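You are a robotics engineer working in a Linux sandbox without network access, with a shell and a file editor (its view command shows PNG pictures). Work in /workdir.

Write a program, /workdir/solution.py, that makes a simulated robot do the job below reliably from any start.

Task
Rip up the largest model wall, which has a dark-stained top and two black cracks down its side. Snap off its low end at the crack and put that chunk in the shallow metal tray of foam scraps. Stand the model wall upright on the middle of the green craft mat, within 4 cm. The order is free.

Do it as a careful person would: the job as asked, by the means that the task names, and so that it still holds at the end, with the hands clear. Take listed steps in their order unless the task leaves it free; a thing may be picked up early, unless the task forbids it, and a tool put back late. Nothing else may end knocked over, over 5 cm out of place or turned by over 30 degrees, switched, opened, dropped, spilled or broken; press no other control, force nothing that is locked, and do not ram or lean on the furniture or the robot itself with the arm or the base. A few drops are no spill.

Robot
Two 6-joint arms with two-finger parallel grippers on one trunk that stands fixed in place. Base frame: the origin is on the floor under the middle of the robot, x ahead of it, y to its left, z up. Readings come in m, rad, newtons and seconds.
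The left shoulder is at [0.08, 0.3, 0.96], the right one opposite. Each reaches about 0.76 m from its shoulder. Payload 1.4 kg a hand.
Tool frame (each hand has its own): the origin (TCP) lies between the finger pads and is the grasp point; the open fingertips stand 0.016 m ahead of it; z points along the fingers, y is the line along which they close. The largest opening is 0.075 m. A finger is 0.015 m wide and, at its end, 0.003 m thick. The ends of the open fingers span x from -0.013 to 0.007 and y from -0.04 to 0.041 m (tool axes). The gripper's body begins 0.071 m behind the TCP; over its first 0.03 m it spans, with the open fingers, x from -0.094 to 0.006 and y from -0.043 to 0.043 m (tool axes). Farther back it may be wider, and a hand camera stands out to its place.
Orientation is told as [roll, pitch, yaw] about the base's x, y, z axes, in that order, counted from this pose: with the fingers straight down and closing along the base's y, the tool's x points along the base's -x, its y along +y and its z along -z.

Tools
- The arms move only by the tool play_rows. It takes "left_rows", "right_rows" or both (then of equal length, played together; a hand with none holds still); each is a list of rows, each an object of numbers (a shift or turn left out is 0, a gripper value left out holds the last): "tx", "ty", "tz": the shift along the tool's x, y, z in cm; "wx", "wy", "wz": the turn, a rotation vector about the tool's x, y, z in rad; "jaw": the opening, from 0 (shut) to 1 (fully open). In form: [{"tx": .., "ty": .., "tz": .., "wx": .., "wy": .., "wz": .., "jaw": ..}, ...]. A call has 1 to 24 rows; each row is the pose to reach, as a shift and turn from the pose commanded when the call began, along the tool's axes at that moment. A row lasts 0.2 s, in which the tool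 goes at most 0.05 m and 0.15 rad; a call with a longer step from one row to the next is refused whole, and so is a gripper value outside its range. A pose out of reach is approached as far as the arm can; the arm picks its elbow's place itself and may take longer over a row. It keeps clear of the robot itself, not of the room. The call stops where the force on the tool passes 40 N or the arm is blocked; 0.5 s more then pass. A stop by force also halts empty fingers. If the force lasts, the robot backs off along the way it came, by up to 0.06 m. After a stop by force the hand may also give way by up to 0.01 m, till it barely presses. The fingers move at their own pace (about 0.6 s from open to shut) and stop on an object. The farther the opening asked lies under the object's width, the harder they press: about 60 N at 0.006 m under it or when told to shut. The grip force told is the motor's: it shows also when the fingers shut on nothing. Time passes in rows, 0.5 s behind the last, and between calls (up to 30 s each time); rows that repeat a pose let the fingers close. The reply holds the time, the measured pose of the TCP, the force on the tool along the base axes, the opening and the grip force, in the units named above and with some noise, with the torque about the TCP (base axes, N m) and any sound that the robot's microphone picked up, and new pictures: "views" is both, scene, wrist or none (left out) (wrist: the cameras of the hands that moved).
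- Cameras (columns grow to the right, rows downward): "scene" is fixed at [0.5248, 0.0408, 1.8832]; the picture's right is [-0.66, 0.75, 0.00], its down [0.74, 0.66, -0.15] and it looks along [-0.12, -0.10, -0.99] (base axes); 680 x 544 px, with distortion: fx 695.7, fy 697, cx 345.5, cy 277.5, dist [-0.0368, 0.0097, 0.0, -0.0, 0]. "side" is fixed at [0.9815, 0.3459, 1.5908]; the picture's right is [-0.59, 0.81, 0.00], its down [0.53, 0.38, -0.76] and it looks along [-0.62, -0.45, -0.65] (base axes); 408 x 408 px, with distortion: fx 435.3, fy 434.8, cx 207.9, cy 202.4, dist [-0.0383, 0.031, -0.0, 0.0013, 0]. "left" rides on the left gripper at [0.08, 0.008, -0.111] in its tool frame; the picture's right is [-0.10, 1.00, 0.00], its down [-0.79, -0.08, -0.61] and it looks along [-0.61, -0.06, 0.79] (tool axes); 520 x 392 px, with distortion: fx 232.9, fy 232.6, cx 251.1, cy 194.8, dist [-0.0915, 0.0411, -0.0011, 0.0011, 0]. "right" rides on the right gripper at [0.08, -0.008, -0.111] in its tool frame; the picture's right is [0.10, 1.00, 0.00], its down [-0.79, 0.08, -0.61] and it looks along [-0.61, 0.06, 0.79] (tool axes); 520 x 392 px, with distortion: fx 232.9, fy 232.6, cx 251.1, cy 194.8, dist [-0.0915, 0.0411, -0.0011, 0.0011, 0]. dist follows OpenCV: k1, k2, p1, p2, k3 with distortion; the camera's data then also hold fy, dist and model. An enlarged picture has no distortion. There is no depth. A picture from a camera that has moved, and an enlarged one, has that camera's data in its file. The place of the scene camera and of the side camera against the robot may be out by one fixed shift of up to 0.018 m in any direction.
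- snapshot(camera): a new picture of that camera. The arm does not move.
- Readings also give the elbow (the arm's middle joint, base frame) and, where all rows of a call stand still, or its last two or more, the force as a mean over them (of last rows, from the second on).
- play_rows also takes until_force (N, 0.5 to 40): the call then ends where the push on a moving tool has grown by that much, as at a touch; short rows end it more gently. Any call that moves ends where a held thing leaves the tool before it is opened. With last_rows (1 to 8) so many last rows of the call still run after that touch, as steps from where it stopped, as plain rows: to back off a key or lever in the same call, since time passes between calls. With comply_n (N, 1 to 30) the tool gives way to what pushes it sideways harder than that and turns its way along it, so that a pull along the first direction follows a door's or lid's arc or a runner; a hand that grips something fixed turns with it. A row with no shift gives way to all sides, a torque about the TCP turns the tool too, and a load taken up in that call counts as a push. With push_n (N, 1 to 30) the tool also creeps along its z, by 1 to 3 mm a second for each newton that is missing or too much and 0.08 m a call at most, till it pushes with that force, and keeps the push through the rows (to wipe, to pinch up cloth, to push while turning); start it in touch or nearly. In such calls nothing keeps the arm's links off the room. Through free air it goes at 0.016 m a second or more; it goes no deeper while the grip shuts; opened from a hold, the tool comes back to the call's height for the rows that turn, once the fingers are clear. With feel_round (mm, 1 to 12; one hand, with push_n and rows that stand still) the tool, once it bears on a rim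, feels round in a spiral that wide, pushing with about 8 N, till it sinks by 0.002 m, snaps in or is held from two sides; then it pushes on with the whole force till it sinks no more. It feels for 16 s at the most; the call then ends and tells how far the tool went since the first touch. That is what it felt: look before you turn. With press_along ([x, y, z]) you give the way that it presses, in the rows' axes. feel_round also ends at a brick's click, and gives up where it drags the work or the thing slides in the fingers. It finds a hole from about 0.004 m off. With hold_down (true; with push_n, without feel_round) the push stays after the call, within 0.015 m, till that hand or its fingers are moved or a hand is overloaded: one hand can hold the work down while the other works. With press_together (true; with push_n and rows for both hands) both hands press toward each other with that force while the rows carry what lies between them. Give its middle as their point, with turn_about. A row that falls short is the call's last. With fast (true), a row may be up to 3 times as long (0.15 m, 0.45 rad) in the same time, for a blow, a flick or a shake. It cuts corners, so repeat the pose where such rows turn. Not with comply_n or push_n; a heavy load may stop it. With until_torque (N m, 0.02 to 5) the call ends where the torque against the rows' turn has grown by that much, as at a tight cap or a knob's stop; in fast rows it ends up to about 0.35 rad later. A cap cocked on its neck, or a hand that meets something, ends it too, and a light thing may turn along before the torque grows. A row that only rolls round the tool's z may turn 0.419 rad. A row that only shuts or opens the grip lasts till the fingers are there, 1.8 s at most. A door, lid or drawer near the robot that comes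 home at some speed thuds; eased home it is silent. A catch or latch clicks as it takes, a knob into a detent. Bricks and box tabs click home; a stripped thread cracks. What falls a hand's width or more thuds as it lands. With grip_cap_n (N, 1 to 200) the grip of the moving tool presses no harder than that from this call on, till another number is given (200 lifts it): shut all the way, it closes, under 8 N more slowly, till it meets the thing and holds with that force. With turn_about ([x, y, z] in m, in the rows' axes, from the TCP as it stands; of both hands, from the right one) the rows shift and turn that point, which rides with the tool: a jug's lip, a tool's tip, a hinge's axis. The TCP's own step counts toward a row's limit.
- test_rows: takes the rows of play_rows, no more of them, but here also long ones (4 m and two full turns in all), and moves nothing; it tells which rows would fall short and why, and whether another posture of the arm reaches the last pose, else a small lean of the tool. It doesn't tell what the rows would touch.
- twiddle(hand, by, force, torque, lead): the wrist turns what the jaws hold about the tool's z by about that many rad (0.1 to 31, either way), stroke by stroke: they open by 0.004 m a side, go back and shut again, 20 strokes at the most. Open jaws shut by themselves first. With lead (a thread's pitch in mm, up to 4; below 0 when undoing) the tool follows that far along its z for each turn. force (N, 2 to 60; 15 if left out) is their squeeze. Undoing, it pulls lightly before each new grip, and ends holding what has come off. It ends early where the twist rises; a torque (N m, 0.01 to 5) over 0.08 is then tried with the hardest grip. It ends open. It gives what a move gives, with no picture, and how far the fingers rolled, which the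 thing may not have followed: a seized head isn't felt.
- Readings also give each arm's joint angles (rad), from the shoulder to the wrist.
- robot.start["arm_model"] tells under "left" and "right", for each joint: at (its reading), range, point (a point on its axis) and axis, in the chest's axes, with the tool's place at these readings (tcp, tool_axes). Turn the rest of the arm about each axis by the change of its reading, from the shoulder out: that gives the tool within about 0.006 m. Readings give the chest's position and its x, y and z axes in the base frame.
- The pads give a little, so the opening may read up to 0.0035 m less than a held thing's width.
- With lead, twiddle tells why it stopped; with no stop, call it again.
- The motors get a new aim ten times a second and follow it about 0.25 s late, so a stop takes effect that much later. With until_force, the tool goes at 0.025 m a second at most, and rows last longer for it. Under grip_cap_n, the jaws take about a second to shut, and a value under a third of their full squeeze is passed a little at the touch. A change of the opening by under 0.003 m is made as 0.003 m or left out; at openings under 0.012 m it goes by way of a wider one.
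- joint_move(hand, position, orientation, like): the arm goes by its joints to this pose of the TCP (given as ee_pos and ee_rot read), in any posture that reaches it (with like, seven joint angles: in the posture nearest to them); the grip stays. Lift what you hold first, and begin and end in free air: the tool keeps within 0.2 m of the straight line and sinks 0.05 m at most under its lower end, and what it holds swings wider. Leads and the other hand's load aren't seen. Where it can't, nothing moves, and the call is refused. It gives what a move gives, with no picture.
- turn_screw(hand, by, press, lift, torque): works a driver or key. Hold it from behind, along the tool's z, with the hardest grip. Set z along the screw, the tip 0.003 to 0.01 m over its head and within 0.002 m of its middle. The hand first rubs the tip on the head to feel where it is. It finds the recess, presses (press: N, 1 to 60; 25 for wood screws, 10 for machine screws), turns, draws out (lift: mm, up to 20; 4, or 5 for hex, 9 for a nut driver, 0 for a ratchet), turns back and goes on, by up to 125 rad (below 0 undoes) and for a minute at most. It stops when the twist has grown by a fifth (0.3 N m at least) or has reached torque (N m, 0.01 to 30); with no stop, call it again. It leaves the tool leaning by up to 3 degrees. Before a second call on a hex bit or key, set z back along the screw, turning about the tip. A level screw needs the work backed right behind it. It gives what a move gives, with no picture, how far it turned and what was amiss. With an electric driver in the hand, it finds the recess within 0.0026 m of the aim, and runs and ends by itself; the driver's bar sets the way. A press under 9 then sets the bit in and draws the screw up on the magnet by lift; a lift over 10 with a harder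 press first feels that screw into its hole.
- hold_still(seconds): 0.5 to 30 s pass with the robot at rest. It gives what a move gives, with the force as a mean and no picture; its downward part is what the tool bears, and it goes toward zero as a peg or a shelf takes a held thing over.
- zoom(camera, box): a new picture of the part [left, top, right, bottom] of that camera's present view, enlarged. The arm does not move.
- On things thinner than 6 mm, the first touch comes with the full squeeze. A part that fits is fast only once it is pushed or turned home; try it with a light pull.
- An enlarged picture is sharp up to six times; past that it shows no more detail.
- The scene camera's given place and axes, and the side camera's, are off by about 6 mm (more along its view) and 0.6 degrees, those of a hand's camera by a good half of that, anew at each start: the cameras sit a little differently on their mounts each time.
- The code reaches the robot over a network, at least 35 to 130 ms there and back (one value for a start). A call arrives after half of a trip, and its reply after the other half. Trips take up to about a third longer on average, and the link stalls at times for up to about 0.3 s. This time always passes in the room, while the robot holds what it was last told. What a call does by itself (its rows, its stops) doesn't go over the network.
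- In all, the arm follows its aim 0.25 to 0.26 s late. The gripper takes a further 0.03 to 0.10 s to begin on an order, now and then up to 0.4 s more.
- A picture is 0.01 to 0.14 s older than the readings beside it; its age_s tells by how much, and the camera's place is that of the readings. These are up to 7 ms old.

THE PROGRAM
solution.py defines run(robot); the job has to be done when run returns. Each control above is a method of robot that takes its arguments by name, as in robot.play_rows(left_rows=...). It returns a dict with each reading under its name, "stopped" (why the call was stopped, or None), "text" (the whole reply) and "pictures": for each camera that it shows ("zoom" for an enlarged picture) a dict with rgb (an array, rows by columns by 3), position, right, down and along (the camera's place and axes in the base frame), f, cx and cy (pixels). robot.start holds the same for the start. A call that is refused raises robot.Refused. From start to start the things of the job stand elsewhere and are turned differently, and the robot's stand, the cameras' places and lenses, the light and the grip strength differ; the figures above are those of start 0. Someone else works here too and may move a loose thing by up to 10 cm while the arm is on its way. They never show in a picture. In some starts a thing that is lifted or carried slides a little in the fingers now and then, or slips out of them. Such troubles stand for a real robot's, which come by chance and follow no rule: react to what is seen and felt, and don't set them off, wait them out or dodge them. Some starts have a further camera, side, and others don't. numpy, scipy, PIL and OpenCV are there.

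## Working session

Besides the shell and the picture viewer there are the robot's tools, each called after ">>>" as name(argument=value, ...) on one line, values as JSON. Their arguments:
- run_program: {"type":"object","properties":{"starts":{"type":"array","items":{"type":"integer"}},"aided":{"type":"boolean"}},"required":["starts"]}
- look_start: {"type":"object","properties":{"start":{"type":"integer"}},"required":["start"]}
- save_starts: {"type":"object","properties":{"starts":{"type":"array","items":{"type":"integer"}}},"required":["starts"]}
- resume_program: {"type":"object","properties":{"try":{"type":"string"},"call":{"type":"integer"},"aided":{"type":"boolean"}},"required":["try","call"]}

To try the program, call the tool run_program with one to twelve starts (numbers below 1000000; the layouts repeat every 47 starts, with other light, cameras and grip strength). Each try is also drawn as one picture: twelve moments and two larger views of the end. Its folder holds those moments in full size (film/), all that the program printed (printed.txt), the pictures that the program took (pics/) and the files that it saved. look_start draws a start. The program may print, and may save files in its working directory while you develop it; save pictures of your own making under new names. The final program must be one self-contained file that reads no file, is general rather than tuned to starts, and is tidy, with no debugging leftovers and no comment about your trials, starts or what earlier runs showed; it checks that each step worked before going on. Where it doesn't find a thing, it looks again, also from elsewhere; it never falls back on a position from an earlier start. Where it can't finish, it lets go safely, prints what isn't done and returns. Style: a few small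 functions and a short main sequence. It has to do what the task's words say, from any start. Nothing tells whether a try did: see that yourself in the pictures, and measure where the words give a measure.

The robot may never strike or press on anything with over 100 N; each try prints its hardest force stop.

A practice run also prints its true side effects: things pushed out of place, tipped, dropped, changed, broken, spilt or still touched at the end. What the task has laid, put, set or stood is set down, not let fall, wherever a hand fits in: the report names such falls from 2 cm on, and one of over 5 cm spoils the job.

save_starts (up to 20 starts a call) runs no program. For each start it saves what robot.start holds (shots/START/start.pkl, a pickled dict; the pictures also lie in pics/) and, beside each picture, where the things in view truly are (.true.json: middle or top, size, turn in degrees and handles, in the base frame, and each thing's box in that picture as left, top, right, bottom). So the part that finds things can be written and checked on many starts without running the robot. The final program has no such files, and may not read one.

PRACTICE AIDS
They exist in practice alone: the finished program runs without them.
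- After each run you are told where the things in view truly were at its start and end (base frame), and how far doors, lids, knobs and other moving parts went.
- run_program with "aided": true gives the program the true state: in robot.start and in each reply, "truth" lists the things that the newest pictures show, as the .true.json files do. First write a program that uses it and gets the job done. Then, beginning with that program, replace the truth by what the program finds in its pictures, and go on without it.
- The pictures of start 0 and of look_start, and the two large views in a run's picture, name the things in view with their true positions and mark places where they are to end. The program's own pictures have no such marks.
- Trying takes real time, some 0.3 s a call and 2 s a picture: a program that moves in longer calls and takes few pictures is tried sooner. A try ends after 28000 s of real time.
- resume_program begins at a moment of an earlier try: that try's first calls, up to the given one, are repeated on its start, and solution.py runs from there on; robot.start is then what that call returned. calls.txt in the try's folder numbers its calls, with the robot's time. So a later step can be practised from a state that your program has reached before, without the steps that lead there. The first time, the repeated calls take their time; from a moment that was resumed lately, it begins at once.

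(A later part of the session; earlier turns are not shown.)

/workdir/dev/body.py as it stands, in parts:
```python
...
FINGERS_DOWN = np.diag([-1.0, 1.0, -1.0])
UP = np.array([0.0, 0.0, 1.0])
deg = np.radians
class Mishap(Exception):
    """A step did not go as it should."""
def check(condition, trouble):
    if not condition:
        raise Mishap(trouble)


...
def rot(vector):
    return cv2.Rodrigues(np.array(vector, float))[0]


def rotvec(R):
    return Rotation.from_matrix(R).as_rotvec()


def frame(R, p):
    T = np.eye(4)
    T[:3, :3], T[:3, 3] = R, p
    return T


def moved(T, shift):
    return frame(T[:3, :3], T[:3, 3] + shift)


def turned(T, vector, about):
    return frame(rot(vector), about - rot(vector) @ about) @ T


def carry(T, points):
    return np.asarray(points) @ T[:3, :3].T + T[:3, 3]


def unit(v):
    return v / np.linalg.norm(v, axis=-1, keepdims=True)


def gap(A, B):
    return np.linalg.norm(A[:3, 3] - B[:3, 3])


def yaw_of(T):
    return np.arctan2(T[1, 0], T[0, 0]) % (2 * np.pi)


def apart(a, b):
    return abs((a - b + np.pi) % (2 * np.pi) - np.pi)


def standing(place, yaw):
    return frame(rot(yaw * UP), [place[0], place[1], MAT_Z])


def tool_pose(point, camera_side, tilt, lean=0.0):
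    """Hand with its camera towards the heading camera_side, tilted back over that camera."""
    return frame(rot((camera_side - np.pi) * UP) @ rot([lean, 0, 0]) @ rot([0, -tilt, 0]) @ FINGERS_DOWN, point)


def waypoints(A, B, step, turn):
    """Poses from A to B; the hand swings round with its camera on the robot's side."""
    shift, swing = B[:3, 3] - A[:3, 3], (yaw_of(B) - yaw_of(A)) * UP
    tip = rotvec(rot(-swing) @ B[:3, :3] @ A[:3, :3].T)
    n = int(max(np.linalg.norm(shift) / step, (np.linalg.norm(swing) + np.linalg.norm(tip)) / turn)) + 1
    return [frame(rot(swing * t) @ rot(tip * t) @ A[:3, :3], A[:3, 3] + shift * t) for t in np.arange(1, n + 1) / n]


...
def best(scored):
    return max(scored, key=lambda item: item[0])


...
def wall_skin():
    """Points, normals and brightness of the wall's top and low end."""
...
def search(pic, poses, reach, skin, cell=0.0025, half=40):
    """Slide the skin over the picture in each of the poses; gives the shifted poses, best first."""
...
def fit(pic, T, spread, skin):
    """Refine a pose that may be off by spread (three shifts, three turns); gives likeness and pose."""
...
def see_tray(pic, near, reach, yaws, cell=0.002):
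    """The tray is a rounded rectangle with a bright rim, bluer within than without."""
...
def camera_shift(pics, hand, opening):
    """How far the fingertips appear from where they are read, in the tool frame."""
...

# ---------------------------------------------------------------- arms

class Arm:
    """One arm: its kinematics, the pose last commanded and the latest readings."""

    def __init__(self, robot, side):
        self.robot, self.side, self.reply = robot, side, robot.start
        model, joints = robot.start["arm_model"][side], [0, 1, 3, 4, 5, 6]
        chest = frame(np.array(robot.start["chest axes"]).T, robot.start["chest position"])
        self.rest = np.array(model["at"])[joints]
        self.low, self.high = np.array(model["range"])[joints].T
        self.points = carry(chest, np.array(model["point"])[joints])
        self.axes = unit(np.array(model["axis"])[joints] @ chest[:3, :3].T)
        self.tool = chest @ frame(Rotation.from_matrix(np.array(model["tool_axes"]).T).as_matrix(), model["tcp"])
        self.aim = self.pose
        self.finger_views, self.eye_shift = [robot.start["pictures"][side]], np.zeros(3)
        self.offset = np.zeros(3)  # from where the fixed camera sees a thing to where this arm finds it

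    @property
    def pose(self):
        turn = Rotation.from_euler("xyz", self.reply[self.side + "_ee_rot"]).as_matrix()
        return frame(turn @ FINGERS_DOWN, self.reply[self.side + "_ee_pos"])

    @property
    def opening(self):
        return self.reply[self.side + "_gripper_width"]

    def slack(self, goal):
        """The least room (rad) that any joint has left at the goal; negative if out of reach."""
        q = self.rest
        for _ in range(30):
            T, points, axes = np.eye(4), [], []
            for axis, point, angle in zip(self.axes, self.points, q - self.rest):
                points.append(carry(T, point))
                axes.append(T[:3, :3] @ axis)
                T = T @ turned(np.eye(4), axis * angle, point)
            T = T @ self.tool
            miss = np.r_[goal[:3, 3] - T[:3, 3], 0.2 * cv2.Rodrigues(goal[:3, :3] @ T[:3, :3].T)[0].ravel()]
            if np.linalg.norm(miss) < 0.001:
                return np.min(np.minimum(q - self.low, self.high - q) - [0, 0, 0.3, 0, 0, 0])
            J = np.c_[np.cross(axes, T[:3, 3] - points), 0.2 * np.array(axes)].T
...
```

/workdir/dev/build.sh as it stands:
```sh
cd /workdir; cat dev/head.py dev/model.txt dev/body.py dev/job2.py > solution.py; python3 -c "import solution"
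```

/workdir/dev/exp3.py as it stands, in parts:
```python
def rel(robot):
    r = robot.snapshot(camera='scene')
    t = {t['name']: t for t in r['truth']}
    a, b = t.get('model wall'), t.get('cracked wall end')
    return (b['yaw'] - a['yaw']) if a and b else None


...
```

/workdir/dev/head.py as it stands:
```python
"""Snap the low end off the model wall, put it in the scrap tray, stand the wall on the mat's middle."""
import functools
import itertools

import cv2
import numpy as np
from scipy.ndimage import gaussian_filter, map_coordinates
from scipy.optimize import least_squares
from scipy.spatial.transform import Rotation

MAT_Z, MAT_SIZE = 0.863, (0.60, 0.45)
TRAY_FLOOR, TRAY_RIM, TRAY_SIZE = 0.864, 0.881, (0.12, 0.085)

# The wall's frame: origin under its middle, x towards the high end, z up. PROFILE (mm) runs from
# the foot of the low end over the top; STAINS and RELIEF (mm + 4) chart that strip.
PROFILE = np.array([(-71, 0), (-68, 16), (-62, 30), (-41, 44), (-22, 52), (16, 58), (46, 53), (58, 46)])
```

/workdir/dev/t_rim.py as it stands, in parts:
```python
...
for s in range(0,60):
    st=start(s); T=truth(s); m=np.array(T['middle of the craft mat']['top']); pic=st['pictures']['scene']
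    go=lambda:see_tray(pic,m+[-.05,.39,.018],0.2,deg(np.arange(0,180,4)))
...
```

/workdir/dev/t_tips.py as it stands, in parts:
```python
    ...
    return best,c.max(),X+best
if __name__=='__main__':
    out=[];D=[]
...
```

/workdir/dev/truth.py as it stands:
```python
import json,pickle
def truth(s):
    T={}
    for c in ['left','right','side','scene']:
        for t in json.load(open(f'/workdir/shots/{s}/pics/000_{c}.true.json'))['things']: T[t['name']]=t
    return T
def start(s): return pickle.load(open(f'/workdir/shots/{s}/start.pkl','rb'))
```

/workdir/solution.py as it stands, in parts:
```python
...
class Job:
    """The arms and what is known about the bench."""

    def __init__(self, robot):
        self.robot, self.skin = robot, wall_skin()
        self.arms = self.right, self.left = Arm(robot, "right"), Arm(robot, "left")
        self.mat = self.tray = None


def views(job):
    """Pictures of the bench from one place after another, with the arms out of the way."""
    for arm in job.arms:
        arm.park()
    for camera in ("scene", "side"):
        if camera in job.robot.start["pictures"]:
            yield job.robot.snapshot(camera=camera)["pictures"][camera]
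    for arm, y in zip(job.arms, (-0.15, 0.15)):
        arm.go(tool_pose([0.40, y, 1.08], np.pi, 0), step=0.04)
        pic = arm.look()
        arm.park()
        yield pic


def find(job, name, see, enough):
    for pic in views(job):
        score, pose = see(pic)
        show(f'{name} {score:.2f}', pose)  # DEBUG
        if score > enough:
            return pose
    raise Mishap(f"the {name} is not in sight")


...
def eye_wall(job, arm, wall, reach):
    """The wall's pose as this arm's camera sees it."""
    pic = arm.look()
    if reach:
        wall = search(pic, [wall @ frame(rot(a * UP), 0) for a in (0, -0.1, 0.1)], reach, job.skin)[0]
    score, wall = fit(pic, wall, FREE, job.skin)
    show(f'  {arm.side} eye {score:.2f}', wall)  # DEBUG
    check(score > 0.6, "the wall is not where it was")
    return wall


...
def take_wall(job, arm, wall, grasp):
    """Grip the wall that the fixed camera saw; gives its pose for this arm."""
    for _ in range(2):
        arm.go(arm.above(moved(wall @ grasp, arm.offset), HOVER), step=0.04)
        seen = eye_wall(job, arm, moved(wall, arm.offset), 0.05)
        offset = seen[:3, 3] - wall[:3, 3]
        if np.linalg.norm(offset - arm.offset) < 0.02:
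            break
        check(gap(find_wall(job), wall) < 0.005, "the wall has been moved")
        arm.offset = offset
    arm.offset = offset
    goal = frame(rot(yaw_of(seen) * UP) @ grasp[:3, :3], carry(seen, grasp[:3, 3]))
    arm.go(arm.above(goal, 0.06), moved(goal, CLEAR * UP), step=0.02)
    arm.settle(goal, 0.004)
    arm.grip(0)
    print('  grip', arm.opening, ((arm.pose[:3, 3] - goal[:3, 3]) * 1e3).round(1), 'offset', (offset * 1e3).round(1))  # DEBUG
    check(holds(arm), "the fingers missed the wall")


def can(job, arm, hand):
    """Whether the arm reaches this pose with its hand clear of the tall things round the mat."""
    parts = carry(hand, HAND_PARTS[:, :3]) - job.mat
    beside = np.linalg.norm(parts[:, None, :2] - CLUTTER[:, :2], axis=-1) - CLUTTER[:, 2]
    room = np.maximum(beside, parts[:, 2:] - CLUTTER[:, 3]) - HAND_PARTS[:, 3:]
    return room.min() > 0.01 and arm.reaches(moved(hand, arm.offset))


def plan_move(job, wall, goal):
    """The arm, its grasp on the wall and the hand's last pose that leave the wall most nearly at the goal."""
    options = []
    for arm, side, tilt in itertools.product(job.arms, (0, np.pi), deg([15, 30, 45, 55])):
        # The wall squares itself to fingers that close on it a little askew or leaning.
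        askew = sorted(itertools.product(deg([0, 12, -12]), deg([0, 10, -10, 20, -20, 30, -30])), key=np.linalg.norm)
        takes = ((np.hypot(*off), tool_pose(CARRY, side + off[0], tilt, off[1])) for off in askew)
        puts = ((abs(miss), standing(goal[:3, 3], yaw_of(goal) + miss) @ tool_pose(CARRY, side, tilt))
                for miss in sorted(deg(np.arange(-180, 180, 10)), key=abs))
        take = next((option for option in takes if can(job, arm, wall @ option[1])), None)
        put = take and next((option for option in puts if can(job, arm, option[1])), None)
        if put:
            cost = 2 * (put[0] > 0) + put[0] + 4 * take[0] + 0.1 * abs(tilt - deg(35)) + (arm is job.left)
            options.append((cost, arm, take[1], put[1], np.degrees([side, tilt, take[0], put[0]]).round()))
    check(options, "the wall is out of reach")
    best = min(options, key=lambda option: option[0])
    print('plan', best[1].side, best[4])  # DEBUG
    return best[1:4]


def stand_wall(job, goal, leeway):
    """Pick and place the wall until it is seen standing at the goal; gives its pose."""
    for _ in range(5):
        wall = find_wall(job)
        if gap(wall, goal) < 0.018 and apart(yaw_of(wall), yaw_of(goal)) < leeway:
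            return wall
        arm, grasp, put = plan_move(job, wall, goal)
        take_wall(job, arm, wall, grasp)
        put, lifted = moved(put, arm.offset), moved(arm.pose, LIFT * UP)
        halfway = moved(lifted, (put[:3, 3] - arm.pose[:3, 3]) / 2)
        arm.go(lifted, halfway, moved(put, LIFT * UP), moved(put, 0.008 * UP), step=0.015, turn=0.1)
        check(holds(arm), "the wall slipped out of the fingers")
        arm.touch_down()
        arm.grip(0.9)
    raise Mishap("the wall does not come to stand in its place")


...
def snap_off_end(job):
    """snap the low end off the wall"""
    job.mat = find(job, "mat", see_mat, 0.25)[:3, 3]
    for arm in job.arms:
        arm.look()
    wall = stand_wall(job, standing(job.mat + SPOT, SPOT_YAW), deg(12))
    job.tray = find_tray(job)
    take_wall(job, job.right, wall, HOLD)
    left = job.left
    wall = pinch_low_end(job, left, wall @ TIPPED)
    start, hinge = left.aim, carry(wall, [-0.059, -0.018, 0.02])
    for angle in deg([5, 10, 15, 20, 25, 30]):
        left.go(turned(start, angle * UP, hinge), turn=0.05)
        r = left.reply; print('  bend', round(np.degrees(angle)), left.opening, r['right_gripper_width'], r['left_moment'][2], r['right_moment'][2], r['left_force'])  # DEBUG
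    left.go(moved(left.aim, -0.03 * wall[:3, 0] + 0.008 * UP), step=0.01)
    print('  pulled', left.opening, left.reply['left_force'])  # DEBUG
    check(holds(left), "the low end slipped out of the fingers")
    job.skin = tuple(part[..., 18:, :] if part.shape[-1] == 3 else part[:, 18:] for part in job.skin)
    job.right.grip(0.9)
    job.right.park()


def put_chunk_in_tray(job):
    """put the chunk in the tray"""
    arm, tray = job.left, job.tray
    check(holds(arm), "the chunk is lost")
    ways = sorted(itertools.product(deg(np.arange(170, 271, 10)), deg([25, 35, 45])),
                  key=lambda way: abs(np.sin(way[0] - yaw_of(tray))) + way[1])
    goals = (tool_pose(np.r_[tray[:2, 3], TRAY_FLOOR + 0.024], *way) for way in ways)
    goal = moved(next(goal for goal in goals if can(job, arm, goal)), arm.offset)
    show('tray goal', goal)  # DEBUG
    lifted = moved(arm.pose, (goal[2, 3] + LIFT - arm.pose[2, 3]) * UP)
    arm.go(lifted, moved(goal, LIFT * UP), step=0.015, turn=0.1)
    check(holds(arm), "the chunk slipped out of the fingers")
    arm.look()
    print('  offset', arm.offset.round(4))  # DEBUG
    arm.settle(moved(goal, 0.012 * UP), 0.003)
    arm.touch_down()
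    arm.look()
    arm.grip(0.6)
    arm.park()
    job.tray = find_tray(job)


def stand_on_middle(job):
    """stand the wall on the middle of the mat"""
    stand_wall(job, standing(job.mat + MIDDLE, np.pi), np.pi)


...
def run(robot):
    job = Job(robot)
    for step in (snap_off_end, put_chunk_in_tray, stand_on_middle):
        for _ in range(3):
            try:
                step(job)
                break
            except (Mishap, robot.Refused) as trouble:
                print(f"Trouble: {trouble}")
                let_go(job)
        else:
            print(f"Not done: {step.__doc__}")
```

View /workdir/runs/009_start0/film.png

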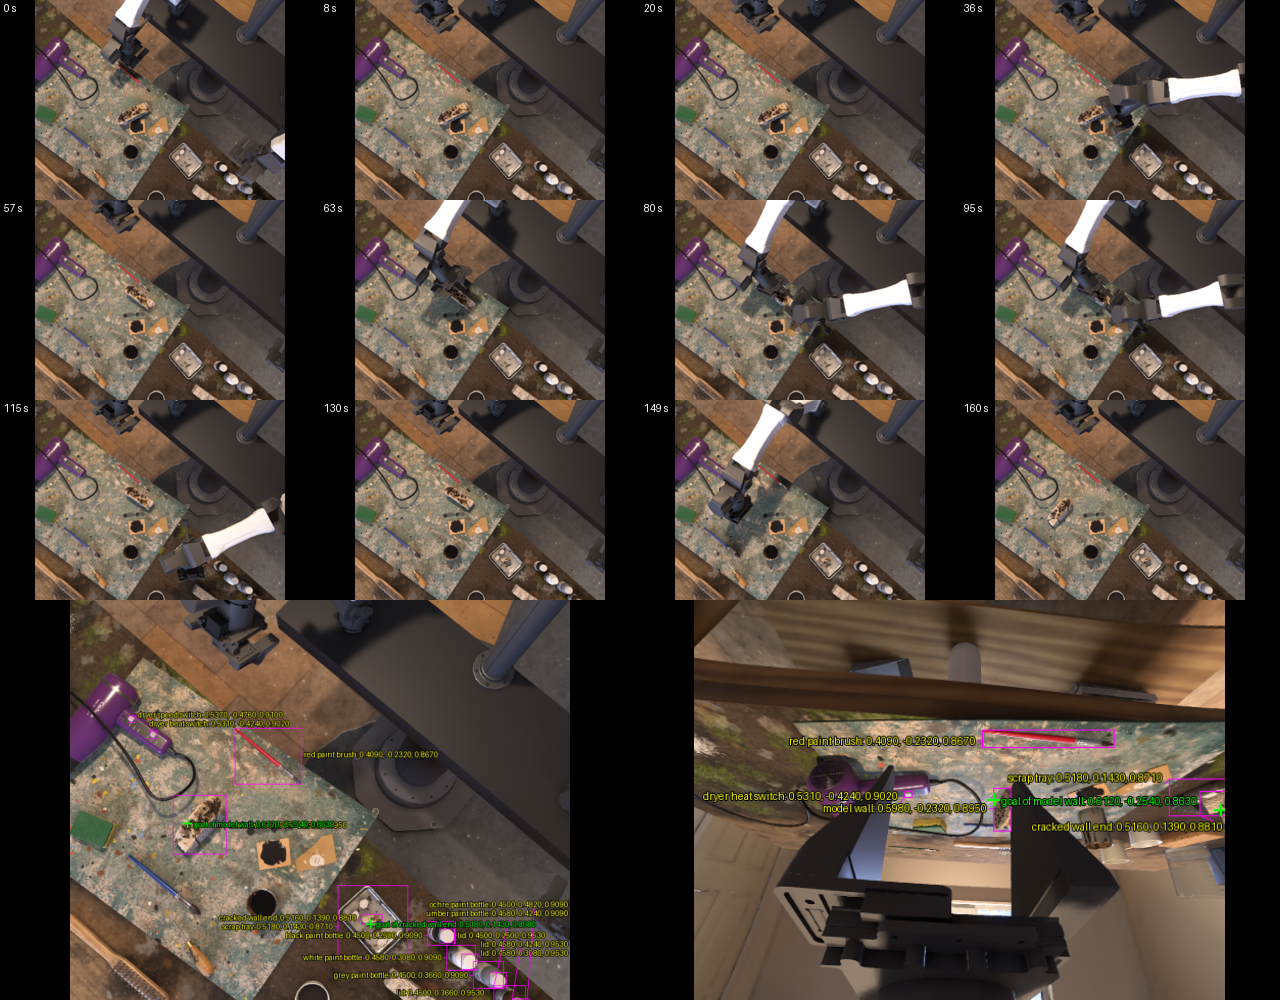

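```bash
cd /workdir && cp dev/body.py dev/body_v2.py && python3 - <<'E'
s=open('dev/body.py').read()
i=s.index('# ---------------------------------------------------------------- arms')
s=s[:i]
s=s.replace('''def waypoints(A, B, step, turn):''','''def over(hand, height):
    """The pose from which the hand comes down that height, slantwise in the plane of its fingers."""
    across, along = hand[:3, 1], hand[:3, 2]
    way = unit(UP - across * across[2]) - along
    return moved(hand, height * way / way[2])


def waypoints(A, B, step, turn):''')
s+='''# ---------------------------------------------------------------- arms

class Arm:
    """One arm: its kinematics, the pose last commanded (aim) and the latest readings."""

    def __init__(self, robot, side, readings):
        self.robot, self.side, self.readings = robot, side, readings
        model, joints = readings["arm_model"][side], [0, 1, 3, 4, 5, 6]
        chest = frame(np.array(readings["chest axes"]).T, readings["chest position"])
        self.rest = np.array(model["at"])[joints]
        self.low, self.high = np.array(model["range"])[joints].T
        self.points = carry(chest, np.array(model["point"])[joints])
        self.axes = unit(np.array(model["axis"])[joints] @ chest[:3, :3].T)
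        self.tool = chest @ frame(Rotation.from_matrix(np.array(model["tool_axes"]).T).as_matrix(), model["tcp"])
        self.aim = self.pose
        self.finger_views, self.eye_shift = [readings["pictures"][side]], np.zeros(3)
        self.offset = np.zeros(3)  # from where the fixed camera sees a thing to where this arm finds it

    @property
    def pose(self):
        turn = Rotation.from_euler("xyz", self.readings[self.side + "_ee_rot"]).as_matrix()
        return frame(turn @ FINGERS_DOWN, self.readings[self.side + "_ee_pos"])

    @property
    def opening(self):
        return self.readings[self.side + "_gripper_width"]

    def slack(self, goal):
        """The least room (rad) that any joint has left at the goal; negative if out of reach."""
        q = self.rest
        for _ in range(30):
            T, points, axes = np.eye(4), [], []
            for axis, point, angle in zip(self.axes, self.points, q - self.rest):
                points.append(carry(T, point))
                axes.append(T[:3, :3] @ axis)
                T = T @ turned(np.eye(4), axis * angle, point)
            T = T @ self.tool
            miss = np.r_[goal[:3, 3] - T[:3, 3], 0.2 * cv2.Rodrigues(goal[:3, :3] @ T[:3, :3].T)[0].ravel()]
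            if np.linalg.norm(miss) < 0.001:
                return np.min(np.minimum(q - self.low, self.high - q) - [0, 0, 0.3, 0, 0, 0])
            J = np.c_[np.cross(axes, T[:3, 3] - points), 0.2 * np.array(axes)].T
            step = J.T @ np.linalg.solve(J @ J.T + 1e-4 * np.eye(6), miss)
            q = np.clip(q + step * min(1, 0.5 / np.abs(step).max()), self.low, self.high)
        return -1.0

    def above(self, goal, height):
        """A pose over the goal, leaned towards the shoulder as far as the arm needs to reach it."""
        hand = over(goal, height)
        axis = unit(np.cross(UP, self.points[0] - hand[:3, 3]))
        leaned = [turned(hand, angle * axis, hand[:3, 3]) for angle in deg([0, 5, 10, 15, 20])]
        return next((T for T in leaned if self.slack(T) > 0.08), leaned[-1])

    def play(self, path, jaw=None, **options):
        for i in range(0, len(path), 24):
            shifts = [np.linalg.inv(self.aim) @ T for T in path[i:i + 24]]
            rows = [dict(zip(("tx", "ty", "tz", "wx", "wy", "wz"), np.r_[100 * D[:3, 3], rotvec(D[:3, :3])].tolist()),
                         **({} if jaw is None else {"jaw": jaw})) for D in shifts]
            reply = self.robot.play_rows(**{self.side + "_rows": rows}, **options)
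            self.readings.update(reply)
            self.aim = self.aim @ shifts[-1]
            lag = gap(self.aim, self.pose)
            if reply["stopped"] or "out of reach" in reply["text"] or lag > 0.025: print('   !!', self.side, (self.pose[:3, 3] - self.aim[:3, 3]).round(3), self.readings[self.side + '_force'], [l[:200] for l in reply["text"].splitlines() if 'reach' in l or 'stopped' in l])  # DEBUG
            if reply["stopped"] or "out of reach" in reply["text"]:
                self.aim = self.pose
            check(not reply["stopped"], f"the {self.side} arm was stopped: {reply['stopped']}")
            check(lag < 0.03 or options, f"the {self.side} arm does not get where it is sent")

    def go(self, *goals, step=0.02, turn=0.12, jaw=None):
        path = [self.aim]
        for goal in goals:
            path += waypoints(path[-1], goal, step, turn)
        self.play(path[1:], jaw)

    def settle(self, goal, within):
        """Go to the goal and make up for the joints' friction until the hand is read there."""
        self.go(goal, step=0.012)
        for _ in range(6):
            aim = frame(goal[:3, :3] @ self.pose[:3, :3].T @ self.aim[:3, :3],
                        self.aim[:3, 3] + goal[:3, 3] - self.pose[:3, 3])
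            if gap(self.pose, goal) < within or gap(aim, goal) > 0.02:
                return
            self.go(aim, step=0.012)

    def grip(self, jaw):
        self.play([self.aim], jaw)

    def touch_down(self):
        """Sink until what the hand holds rests on something."""
        for _ in range(6):
            before = self.pose
            self.play([self.aim] * 6, push_n=2, press_along=(-UP @ self.aim[:3, :3]).tolist())
            print('   sink', ((self.pose[:3, 3] - before[:3, 3]) * 1e3).round(1), self.readings[self.side + '_force'])  # DEBUG
            self.aim = moved(self.aim, (self.pose[2, 3] - self.aim[2, 3]) * UP)
            if before[2, 3] - self.pose[2, 3] < 0.004:
                return

    def park(self):
        goal = tool_pose([0.30, 0.36 if self.side == "left" else -0.36, 1.03], np.pi, deg(25))
        if gap(self.aim, goal) > 0.03:
            rise = max(0, 0.99 - self.pose[2, 3])
            self.go(over(self.aim, min(rise, CLEAR)), self.above(self.aim, rise))
            self.go(goal, step=0.04, jaw=1)

    def look(self):
        """A picture from the hand's camera, placed so that it agrees with the fingertips."""
        self.readings.update(self.robot.snapshot(camera=self.side))
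        pic = self.readings["pictures"][self.side]
        if len(self.finger_views) < 4 and self.opening > 0.073:
            self.finger_views.append(pic)
            if len(self.finger_views) > 2:
                clarity, shift = camera_shift(self.finger_views, self.pose, self.opening)
                print(f'   cal {self.side} {clarity:.2f}', shift * 1e3)  # DEBUG
                self.eye_shift = shift if clarity > 0.6 else self.eye_shift
        return dict(pic, position=pic["position"] - self.pose[:3, :3] @ self.eye_shift)
'''
open('dev/body.py','w').write(s)
E
cat > dev/job3.py <<'E'


# ---------------------------------------------------------------- the job

HOVER, CLEAR, LIFT = 0.08, 0.045, 0.035
SPOT, SPOT_YAW = np.array([-0.145, 0.10, 0]), deg(272)
MIDDLE = np.array([0.003, 0.004, 0])
FLAT = (0.01, 0.01, 0.0005, 0.01, 0.01, 0.15)
FREE = (0.015, 0.015, 0.015, 0.05, 0.05, 0.1)
# Tin, cord, dryer, bottles, small wall and cup: x and y from the mat's middle, radius, height.
CLUTTER = np.array([(0.016, 0.219, 0.03, 0.077), (-0.03, -0.09, 0.06, 0.03), (-0.072, -0.165, 0.025, 0.05),
                    (-0.03, -0.27, 0.08, 0.075), (-0.16, 0.535, 0.05, 0.1), (-0.04, 0.53, 0.05, 0.06),
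                    (0.09, 0.41, 0.04, 0.08)])
# The hand's camera and the lowest corners of its body: place in the tool frame, radius.
HAND_PARTS = np.array([(0.08, 0, -0.111, 0.022), (0.006, 0.043, -0.071, 0.005), (0.006, -0.043, -0.071, 0.005)])
CARRY = (0.005, 0, 0.043)
TIPPED = turned(np.eye(4), [deg(8), 0, 0], np.array([0, -0.018, 0]))
HOLD = moved(TIPPED @ tool_pose([0.025, 0, 0.038], 0, deg(45)), [0, 0.002, 0])
PINCH = tool_pose([-0.0775, 0, 0.021], np.pi, deg(45))


def show(tag, T):  # DEBUG
    print(tag, (T[:3, 3] * 1e3).round().astype(int), np.degrees(Rotation.from_matrix(T[:3, :3]).as_euler('xyz')).round().astype(int))  # DEBUG


class Job:
    """The arms and what is known about the bench."""

    def __init__(self, robot):
        self.robot, self.skin, self.readings = robot, wall_skin(), dict(robot.start)
        self.arms = self.right, self.left = Arm(robot, "right", self.readings), Arm(robot, "left", self.readings)
        self.mat = None
        self.snapped = self.has_chunk = False


def views(job):
    """Pictures of the bench from one place after another, with the arms out of the way."""
    free = [job.right] if job.has_chunk else job.arms
    for arm in free:
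        arm.park()
    for camera in ("scene", "side"):
        if camera in job.robot.start["pictures"]:
            yield job.robot.snapshot(camera=camera)["pictures"][camera]
    for arm, y in zip(free, (-0.12, 0.12)):
        arm.go(tool_pose([0.38, y, 1.03], np.pi, deg(25)), step=0.04)
        pic = arm.look()
        arm.park()
        yield pic


def find(job, name, see, enough):
    for pic in views(job):
        score, pose = see(pic)
        show(f'{name} {score:.2f}', pose)  # DEBUG
        if score > enough:
            return pose
    raise Mishap(f"the {name} is not in sight")


def find_wall(job):
    def see(pic):
        poses = search(pic, [standing(job.mat + [-0.05, 0.08, 0], a) for a in deg(np.arange(0, 360, 6))], 0.3, job.skin)
        return best(fit(pic, T, FLAT, job.skin) for T in poses[:5])

    return find(job, "wall", see, 0.7)


def find_tray(job):
    near = np.r_[job.mat[:2] + [-0.05, 0.39], TRAY_RIM]
    return find(job, "tray", lambda pic: see_tray(pic, near, 0.2, deg(np.arange(0, 180, 4))), 0.68)


def eye_wall(job, arm, wall, reach=0):
    """The wall's pose as this arm's camera sees it."""
    pic = arm.look()
    if reach:
        wall = search(pic, [wall @ frame(rot(a * UP), 0) for a in (0, -0.1, 0.1)], reach, job.skin)[0]
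    score, wall = fit(pic, wall, FREE, job.skin)
    show(f'  {arm.side} eye {score:.2f}', wall)  # DEBUG
    check(score > 0.6, "the wall is not where it was")
    return wall


def eye_tray(arm, tray):
    """The tray's pose as this arm's camera sees it."""
    pic, yaws = arm.look(), yaw_of(tray) + deg(np.arange(-9, 10, 3))
    score, tray = best(see_tray(pic, tray[:3, 3] + dz * UP, 0.04, yaws) for dz in np.arange(-0.021, 0.022, 0.003))
    show(f'  tray eye {score:.2f}', tray)  # DEBUG
    check(score > 0.48, "the tray is not where it was")
    return tray


def holds(arm):
    return 0.03 < arm.opening < 0.041


def take_wall(job, arm, wall, grasp):
    """Grip the wall that the fixed camera saw."""
    for confirmed in (False, True):
        arm.go(arm.above(moved(wall @ grasp, arm.offset), HOVER), step=0.04)
        seen = eye_wall(job, arm, moved(wall, arm.offset), 0.05)
        if confirmed or gap(seen, moved(wall, arm.offset)) < 0.02:
            break
        check(gap(find_wall(job), wall) < 0.005, "the wall has been moved")
        arm.offset = seen[:3, 3] - wall[:3, 3]

    def goal():
        return frame(rot(yaw_of(seen) * UP) @ grasp[:3, :3], carry(seen, grasp[:3, 3]))

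    arm.go(over(goal(), CLEAR))
    seen = eye_wall(job, arm, seen)
    arm.offset = seen[:3, 3] - wall[:3, 3]
    arm.settle(goal(), 0.004)
    arm.grip(0)
    print('  grip', arm.opening, ((arm.pose[:3, 3] - goal()[:3, 3]) * 1e3).round(1), 'offset', (arm.offset * 1e3).round(1))  # DEBUG
    check(holds(arm), "the fingers missed the wall")


def can(job, arm, hand):
    """Whether the arm reaches this pose with its hand clear of the tall things round the mat."""
    parts = carry(hand, HAND_PARTS[:, :3]) - job.mat
    beside = np.linalg.norm(parts[:, None, :2] - CLUTTER[:, :2], axis=-1) - CLUTTER[:, 2]
    room = np.maximum(beside, parts[:, 2:] - CLUTTER[:, 3]) - HAND_PARTS[:, 3:]
    hand = moved(hand, arm.offset)
    return room.min() > 0.01 and arm.slack(hand) > 0.15 and arm.slack(moved(hand, CLEAR * UP)) > 0.05


def plan_move(job, wall, goal):
    """The arm, its grasp on the wall and the hand's last pose that leave the wall most nearly at the goal."""
    options = []
    for arm, side, tilt in itertools.product(job.arms, (0, np.pi), deg([15, 30, 45, 55])):
        # The wall squares itself to fingers that close on it a little askew or leaning.
        askew = sorted(itertools.product(deg([0, 12, -12]), deg([0, 10, -10, 20, -20, 30, -30])), key=np.linalg.norm)
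        takes = ((np.hypot(*off), tool_pose(CARRY, side + off[0], tilt, off[1])) for off in askew)
        puts = ((abs(miss), standing(goal[:3, 3], yaw_of(goal) + miss) @ tool_pose(CARRY, side, tilt))
                for miss in sorted(deg(np.arange(-180, 180, 10)), key=abs))
        take = next((option for option in takes if can(job, arm, wall @ option[1])), None)
        put = take and next((option for option in puts if can(job, arm, option[1])), None)
        if put:
            cost = 2 * (put[0] > 0) + put[0] + 4 * take[0] + 0.1 * abs(tilt - deg(35)) + (arm is job.left)
            options.append((-cost, arm, take[1], put[1], np.degrees([side, tilt, take[0], put[0]]).round().astype(int)))
    check(options, "the wall is out of reach")
    print('plan', best(options)[1].side, best(options)[4])  # DEBUG
    return best(options)[1:4]


def carry_path(start, end):
    """Up, across and down; the hand turns on the half of the way that is nearer to the robot."""
    far = start if start[0, 3] > end[0, 3] else end
    halfway = frame(far[:3, :3], (start[:3, 3] + end[:3, 3]) / 2)
    return [moved(T, LIFT * UP) for T in (start, halfway, end)]


def stand_wall(job, goal, leeway):
    """Pick and place the wall until it is seen standing at the goal; gives its pose."""
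    for _ in range(5):
        wall = find_wall(job)
        if gap(wall, goal) < 0.016 and apart(yaw_of(wall), yaw_of(goal)) < leeway:
            return wall
        arm, grasp, put = plan_move(job, wall, goal)
        take_wall(job, arm, wall, grasp)
        put = moved(put, arm.offset)
        arm.go(*carry_path(arm.pose, put), moved(put, 0.008 * UP), step=0.015, turn=0.1)
        check(holds(arm), "the wall slipped out of the fingers")
        arm.touch_down()
        arm.grip(0.9)
    raise Mishap("the wall does not come to stand in its place")


def pinch_low_end(job, arm, wall, depth, heights):
    """Come down on the low end in short steps, looking after each, and shut the fingers on it."""
    pinch = moved(PINCH, [depth, 0, 0])
    for height in heights:
        arm.settle(over(wall @ pinch, height), 0.0015 if height < 0.02 else 0.004)
        wall = eye_wall(job, arm, wall)
        show('      rel', np.linalg.inv(wall) @ arm.pose @ frame(PINCH[:3, :3].T, 0))  # DEBUG
        if height == 0.03:
            arm.grip(0.75)
        if (np.abs((np.linalg.inv(wall) @ arm.pose - pinch)[:3, 3]) < (0.0015, 0.003, 0.003)).all():
            break
    arm.grip(0)
    return wall


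def bend(job, wall, way):
    """Swing the pinched end about an edge of the crack until it gives; tells whether it came away."""
    arm, start = job.left, job.left.aim
    for angle in deg([5, 10, 15, 20, 25, 30]):
        arm.go(turned(start, way * angle * UP, carry(wall, [-0.059, -way * 0.018, 0.02])), turn=0.05)
        strain = way * (job.readings["right_moment"][2] - job.readings["left_moment"][2]) / 2
        print('  bend', round(np.degrees(way * angle)), arm.opening, job.right.opening, round(strain, 2), rel(job))  # DEBUG
        if strain < 0.35 and angle > deg(12):
            span = gap(arm.pose, job.right.pose)
            arm.go(moved(arm.aim, -0.028 * wall[:3, 0] + 0.008 * UP), step=0.01)
            print('  pulled', arm.opening, round(gap(arm.pose, job.right.pose) - span, 4))  # DEBUG
            if gap(arm.pose, job.right.pose) > span + 0.012:
                return holds(arm)
            break
    arm.go(start, turn=0.05)
    return False


def rel(job):  # DEBUG
    if 'truth' in job.robot.start:  # DEBUG
        t = {t['name']: t for t in job.robot.snapshot(camera='left')['truth']}  # DEBUG
        a, b = t.get('model wall'), t.get('cracked wall end')  # DEBUG
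        return (b['yaw'] - a['yaw']) if a and b else None  # DEBUG


def snap_off_end(job):
    """snap the low end off the wall"""
    job.mat = find(job, "mat", see_mat, 0.25)[:3, 3]
    for arm in job.arms:
        arm.look()
    wall = stand_wall(job, standing(job.mat + SPOT, SPOT_YAW), deg(12))
    take_wall(job, job.right, wall, HOLD)
    left, wall = job.left, wall @ TIPPED
    left.go(*(left.above(moved(wall @ PINCH, left.offset), height) for height in (0.11, HOVER)), step=0.04)
    seen = eye_wall(job, left, moved(wall, left.offset), 0.05)
    depth, heights = 0, (0.055, 0.03, 0.015, 0, 0, 0, 0)
    for way in (-1, 1, -1, 1):
        seen = pinch_low_end(job, left, seen, depth, heights)
        if holds(left) and bend(job, seen, way):
            break
        depth += -0.0025 if holds(left) else 0.0025
        heights = (0, 0, 0, 0)
        left.grip(0.75)
    else:
        raise Mishap("the low end does not come off")
    left.offset = seen[:3, 3] - wall[:3, 3]
    job.snapped = job.has_chunk = True
    job.skin = tuple(part[..., 18:, :] if part.shape[-1] == 3 else part[:, 18:] for part in job.skin)
    job.right.grip(0.9)


def put_chunk_in_tray(job):
    """put the chunk in the tray"""
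    arm = job.left
    check(job.snapped and holds(arm), "there is no chunk in the hand")
    height = MAT_Z + arm.offset[2] + 0.026 + LIFT
    waiting = tool_pose(np.r_[job.mat[:2] + arm.offset[:2] + [-0.13, 0.23], height], deg(190), deg(35))
    arm.go(moved(arm.aim, (height - arm.aim[2, 3]) * UP), waiting, step=0.015, turn=0.1)
    tray = find_tray(job)
    ways = sorted(itertools.product(deg(np.arange(170, 271, 10)), deg([25, 35, 45])),
                  key=lambda way: abs(np.sin(way[0] - yaw_of(tray))) + way[1])
    goals = (tool_pose(np.r_[tray[:2, 3], TRAY_FLOOR + 0.026] + rot(side * UP) @ [0.012, 0, 0], side, tilt) for side, tilt in ways)
    goal = next((goal for goal in goals if can(job, arm, goal)), None)
    check(goal is not None, "the tray is out of reach")
    show('tray goal', goal)  # DEBUG
    arm.go(moved(goal, arm.offset + LIFT * UP), step=0.015, turn=0.1)
    goal = moved(goal, eye_tray(arm, moved(tray, arm.offset))[:3, 3] - tray[:3, 3])
    arm.go(moved(goal, 0.025 * UP))
    arm.settle(moved(goal, 0.012 * UP), 0.003)
    check(holds(arm), "the chunk slipped out of the fingers")
    arm.touch_down()
    arm.grip(0.62)
    job.has_chunk = False


def stand_on_middle(job):
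    """stand the wall on the middle of the mat"""
    stand_wall(job, standing(job.mat + MIDDLE, np.pi), np.pi)


def let_go(job, keep_chunk):
    job.has_chunk = job.has_chunk and keep_chunk and holds(job.left)
    arms = [job.right] if job.has_chunk else [job.left, job.right]
    for arm in arms:
        with contextlib.suppress(Mishap, job.robot.Refused):
            if 0.005 < arm.opening < 0.055:
                arm.touch_down()
        with contextlib.suppress(Mishap, job.robot.Refused):
            arm.grip(0.8 if arm.opening < 0.06 else 1)
    for arm in arms:
        with contextlib.suppress(Mishap, job.robot.Refused):
            arm.park()


def run(robot):
    job = Job(robot)
    for step in (snap_off_end, put_chunk_in_tray, stand_on_middle):
        for tries_left in (3, 2, 1, 0):
            try:
                step(job)
                break
            except (Mishap, robot.Refused) as trouble:
                print(f"Trouble: {trouble}")
                let_go(job, keep_chunk=tries_left > 0)
        else:
            print(f"Not done: {step.__doc__}")
E
sed -i 's/^import functools/import contextlib/' dev/head.py; sed -i 's/job2/job3/' dev/build.sh; sh dev/build.sh
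cat > dev/t_planmove.py <<'E'
import sys,time,numpy as np,io,contextlib
sys.path.insert(0,'dev'); sys.path.insert(0,'.')
from truth import *
from solution import *
class R: pass
PARK={a:tool_pose([0.30, 0.36 if a == "left" else -0.36, 1.03], np.pi, deg(25)) for a in('left','right')}
def ms(arm,*G):
    P=[G[0]]
    for g in G[1:]: P+=waypoints(P[-1],g,.03,.2)
    return min(arm.slack(T) for T in P)
def lean(arm,G,h): return round(np.degrees(np.linalg.norm(rotvec(arm.above(G,h)[:3,:3]@G[:3,:3].T))))
def chain(job,W,G,lee):
    out=[]
    for k in range(5):
        if gap(W,G)<0.018 and apart(yaw_of(W),yaw_of(G))<lee: return out
        f=io.StringIO()
        try:
            with contextlib.redirect_stdout(f): arm,g,put=plan_move(job,W,G)
        except Mishap: return out+['FAIL']
        t=f.getvalue()[5:].strip().replace('  ',' ').replace('  ',' ').replace('right ','R').replace('left ','L')
        H=W@g
        a=ms(arm,PARK[arm.side],arm.above(H,HOVER),over(H,CLEAR),H); b=ms(arm,H,*carry_path(H,put),put); c=ms(arm,put,over(put,CLEAR),arm.above(put,.085),PARK[arm.side])
        if lean(arm,H,HOVER): t+=' lean%d'%lean(arm,H,HOVER)
        for n,v in zip('abc',(a,b,c)):
            if v<0.03: t+=' !%s%.2f'%(n,v)
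        out.append(t)
        W=standing(G[:3,3],yaw_of(put)+ (np.pi if g[0,0]<0 else 0))
    return out+['LOOP']
if __name__=='__main__':
  for s in range(47):
    r=R(); r.start=start(s); T=truth(s); job=Job(r)
    m=job.mat=np.array(T['middle of the craft mat']['top']); w=T['model wall']; tr=T['scrap tray']
    W=standing(w['centre'],deg(w['yaw'])); t=time.time()
    G=standing(m+SPOT,SPOT_YAW); L=job.left; Rr=job.right
    P=G@TIPPED@PINCH; H=G@HOLD
    wait=tool_pose(np.r_[m[:2]+[-.13,.23],MAT_Z+.061],deg(190),deg(35))
    tray=standing(tr['centre'],deg(tr['yaw']))
    ways = sorted(itertools.product(deg(np.arange(170, 271, 10)), deg([25, 35, 45])),key=lambda way: abs(np.sin(way[0] - yaw_of(tray))) + way[1])
    goal=next(g for g in (tool_pose(np.r_[tray[:2, 3], TRAY_FLOOR + 0.026] + rot(side * UP) @ [0.012, 0, 0], side, tilt) for side, tilt in ways) if can(job,L,g))
    B=[turned(P,deg(a)*UP,P[:3,3]) for a in(-30,30)]
    v=[ms(Rr,PARK['right'],Rr.above(H,HOVER),over(H,CLEAR),H),ms(L,PARK['left'],L.above(P,.11),L.above(P,HOVER),over(P,.055),P)]+[ms(L,b,moved(b,[0,.03,.04]),wait) for b in B]+[ms(L,wait,moved(goal,LIFT*UP),goal,over(goal,CLEAR),L.above(goal,.1),PARK['left'])]
    print(s,chain(job,W,G,deg(12)),chain(job,G,standing(m+MIDDLE,np.pi),4),np.round(v,2),lean(Rr,H,HOVER),lean(L,P,HOVER),flush=True)
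E
python3 dev/t_planmove.py
```

```text
0 ['L[180 55 0 0]'] ['R[ 0 30 0 0]'] [0.32 0.41 0.3  0.56 0.12] 0 0
1 ['R[ 0 45 0 0]'] ['R[ 0 30 0 0]'] [0.41 0.41 0.29 0.72 0.41] 0 0
2 ['R[ 0 30 10 0] lean5'] ['R[ 0 30 0 0]'] [0.32 0.41 0.3  0.56 0.41] 0 0
3 ['L[180 55 0 0]'] ['R[ 0 30 0 0]'] [0.37 0.41 0.54 0.63 0.41] 0 0
4 ['R[ 0 30 0 0]'] ['R[ 0 30 0 0]'] [0.41 0.41 0.5  0.77 0.41] 0 0
5 ['L[180 45 0 0]'] ['R[ 0 45 0 0]'] [0.41 0.41 0.24 0.83 0.41] 0 0
6 ['R[ 0 30 0 0]'] ['R[ 0 30 0 0]'] [0.41 0.41 0.5  0.77 0.41] 0 0
7 ['R[ 0 45 0 0]'] ['R[ 0 45 0 0]'] [ 0.41  0.41 -1.    0.75  0.35] 0 0
8 ['R[ 0 45 10 0] lean5'] ['R[ 0 45 0 0]'] [ 0.41  0.41 -1.    0.75  0.14] 0 0
9 ['R[ 0 30 0 0]'] ['R[ 0 30 0 0]'] [0.41 0.41 0.29 0.72 0.41] 0 0
10 ['L[180 55 16 0]'] ['R[ 0 45 0 0]'] [ 0.41  0.41 -1.    0.75  0.25] 0 0
11 ['R[ 0 15 30 0]'] ['R[ 0 30 0 0]'] [0.41 0.41 0.3  0.72 0.41] 0 0
12 ['L[180 45 0 0]'] ['R[ 0 30 0 0]'] [0.41 0.41 0.29 0.72 0.28] 0 0
13 ['R[ 0 30 0 0]'] ['R[ 0 30 0 0]'] [0.41 0.41 0.5  0.77 0.41] 0 0
14 ['R[ 0 30 0 0]'] ['R[ 0 30 0 0]'] [0.32 0.41 0.3  0.56 0.25] 0 0
15 ['L[180 55 10 0]'] ['R[ 0 30 0 0]'] [0.41 0.41 0.5  0.77 0.41] 0 0
16 ['R[ 0 45 0 0]'] ['R[ 0 45 0 0] lean5'] [ 0.34  0.41 -1.    0.58  0.32] 0 0
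17 ['R[180 55 0 30]', 'R[ 0 30 16 0] lean5'] ['R[ 0 45 0 0] lean5'] [ 0.21  0.41 -1.   -1.   -1.  ] 0 0
18 ['R[ 0 15 10 0] lean5'] ['R[ 0 30 0 0]'] [0.41 0.41 0.29 0.72 0.15] 0 0
19 ['R[ 0 45 0 0]'] ['R[ 0 45 0 0] lean5'] [ 0.34  0.41 -1.    0.58  0.09] 0 0
20 ['R[ 0 55 10 0]'] ['R[ 0 45 0 0]'] [ 0.41  0.41 -1.    0.75  0.41] 0 0
21 ['L[180 45 0 0]'] ['R[ 0 30 0 0]'] [0.41 0.41 0.37 0.67 0.41] 0 0
22 ['R[180 30 0 30]', 'R[ 0 30 16 0] lean5'] ['R[ 0 45 0 0] lean5'] [ 0.21  0.41 -1.   -1.   -1.  ] 0 0
23 ['R[ 0 45 0 0]'] ['R[ 0 30 0 0]'] [0.41 0.41 0.29 0.72 0.41] 0 0
24 ['R[ 0 45 0 0]'] ['R[ 0 45 0 0]'] [ 0.41  0.41 -1.    0.75  0.18] 0 0
25 ['L[180 45 0 0]'] ['R[ 0 30 0 0]'] [0.41 0.41 0.5  0.77 0.41] 0 0
26 ['R[ 0 30 10 0] lean5'] ['R[ 0 30 0 0]'] [0.41 0.41 0.37 0.67 0.41] 0 0
27 ['R[ 0 45 0 0]'] ['R[ 0 30 0 0]'] [0.41 0.41 0.37 0.67 0.41] 0 0
28 [] ['R[ 0 30 0 0]'] [0.32 0.41 0.3  0.56 0.12] 0 0
29 ['R[ 0 30 0 0]'] ['R[ 0 30 0 0]'] [0.41 0.41 0.37 0.67 0.41] 0 0
30 ['R[ 0 30 0 0] lean5'] ['R[ 0 30 0 0]'] [0.41 0.41 0.37 0.67 0.41] 0 0
31 ['L[180 55 0 0]'] ['R[ 0 45 0 0] lean5'] [ 0.34  0.41 -1.    0.58  0.15] 0 0
32 ['R[ 0 30 16 0] lean5'] ['R[ 0 45 0 0] lean5'] [ 0.35  0.41 -1.    0.58  0.16] 0 0
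33 ['L[180 45 0 0]'] ['R[ 0 30 0 0]'] [0.41 0.41 0.37 0.67 0.41] 0 0
34 ['R[ 0 30 0 0]'] ['R[ 0 30 0 0]'] [0.41 0.41 0.3  0.72 0.41] 0 0
35 ['R[ 0 30 0 0]'] ['R[ 0 30 0 0]'] [0.41 0.41 0.5  0.77 0.09] 0 0
36 ['R[ 0 45 16 0]'] ['R[ 0 45 0 0]'] [0.41 0.41 0.24 0.83 0.41] 0 0
37 ['R[ 0 30 0 0]'] ['R[ 0 45 0 0]'] [0.41 0.41 0.24 0.83 0.41] 0 0
38 ['R[180 45 0 40]', 'L[180 55 0 0]'] ['R[ 0 45 0 0] lean5'] [ 0.34  0.41 -1.    0.58  0.41] 0 0
39 ['R[ 0 30 0 0]'] ['R[ 0 30 0 0]'] [0.41 0.41 0.29 0.72 0.41] 0 0
40 ['R[ 0 45 16 0]'] ['R[ 0 30 0 0]'] [0.41 0.41 0.29 0.72 0.41] 0 0
41 ['R[ 0 30 0 0]'] ['R[ 0 30 0 0]'] [0.41 0.41 0.37 0.67 0.41] 0 0
42 ['R[ 0 30 0 0]'] ['R[ 0 30 0 0]'] [0.41 0.41 0.3  0.72 0.41] 0 0
43 ['R[ 0 45 0 0]'] ['R[ 0 30 0 0]'] [0.41 0.41 0.29 0.72 0.41] 0 0
44 ['R[ 0 30 10 0]'] ['R[ 0 30 0 0]'] [0.37 0.41 0.54 0.63 0.41] 0 0
45 ['R[ 0 30 0 0]'] ['R[ 0 45 0 0]'] [0.41 0.41 0.24 0.84 0.41] 0 0
46 ['R[180 45 0 40]', 'R[ 0 15 10 0]'] ['R[ 0 30 0 0]'] [0.41 0.41 0.29 0.72 0.41] 0 0
```

```bash
cd /workdir && cat > dev/t_wait.py <<'E'
import sys,numpy as np
sys.path.insert(0,'dev'); sys.path.insert(0,'.')
from t_planmove import *
r=R(); r.start=start(0); job=Job(r); L=job.left
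for mx in (.562,.612,.662):
  for my in (-.154,-.204,-.254):
    m=np.array([mx,my,.863]); G=standing(m+SPOT,SPOT_YAW); P=G@TIPPED@PINCH
    print(mx,my,[round(L.slack(turned(P,deg(a)*UP,P[:3,3])),2) for a in(-30,-20,-10,30,40)],
      [round(L.slack(tool_pose(np.r_[m[:2]+d,MAT_Z+.061],deg(a),deg(t))),2) for d in([-.13,.23],[-.15,.25]) for a,t in((190,35),(180,45),(170,35),(160,45))])
E
python3 dev/t_wait.py | sed 's/np.float64//g'
```

```text
0.562 -0.154 [(0.47), (0.72), (0.86), (0.67), (0.67)] [(0.87), (0.82), (0.97), (0.73), (0.91), (0.7), (0.84), (0.61)]
0.562 -0.204 [(0.6), (0.82), (0.91), (0.82), (0.82)] [(0.77), (0.99), (0.97), (0.87), (0.82), (0.86), (0.99), (0.74)]
0.562 -0.254 [(0.69), (0.86), (0.96), (1.0), (1.01)] [(0.64), (0.98), (0.87), (1.04), (0.7), (0.97), (0.93), (0.9)]
0.612 -0.154 [(0.4), (0.65), (0.84), (0.87), (0.86)] [(0.84), (1.0), (0.99), (0.92), (0.89), (0.87), (1.04), (0.79)]
0.612 -0.204 [(0.46), (0.74), (0.88), (1.01), (1.01)] [(0.72), (1.07), (0.91), (1.05), (0.79), (1.03), (0.97), (0.91)]
0.612 -0.254 [(0.45), (0.74), (0.92), (1.2), (1.2)] [(0.56), (1.0), (0.8), (1.18), (0.66), (1.02), (0.88), (1.08)]
0.662 -0.154 [(0.12), (0.49), (0.77), (1.1), (1.07)] [(0.75), (1.16), (0.91), (1.14), (0.84), (1.07), (0.97), (1.0)]
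0.662 -0.204 [-1.0, (0.48), (0.74), (1.17), (1.18)] [(0.58), (1.01), (0.77), (1.13), (0.72), (1.12), (0.9), (1.13)]
0.662 -0.254 [-1.0, (0.12), (0.53), (0.97), (0.98)] [(-0.07), (0.75), (0.46), (0.93), (0.54), (0.97), (0.75), (1.12)]
```

```bash
cd /workdir && sed -i 's/for way in (-1, 1, -1, 1):/for way in (1, 1, 1, 1):/; s/\[-0.13, 0.23\], height\], deg(190), deg(35))/[-0.15, 0.24], height], np.pi, deg(45))/' dev/job3.py && sh dev/build.sh
```

```text
(no output)
```

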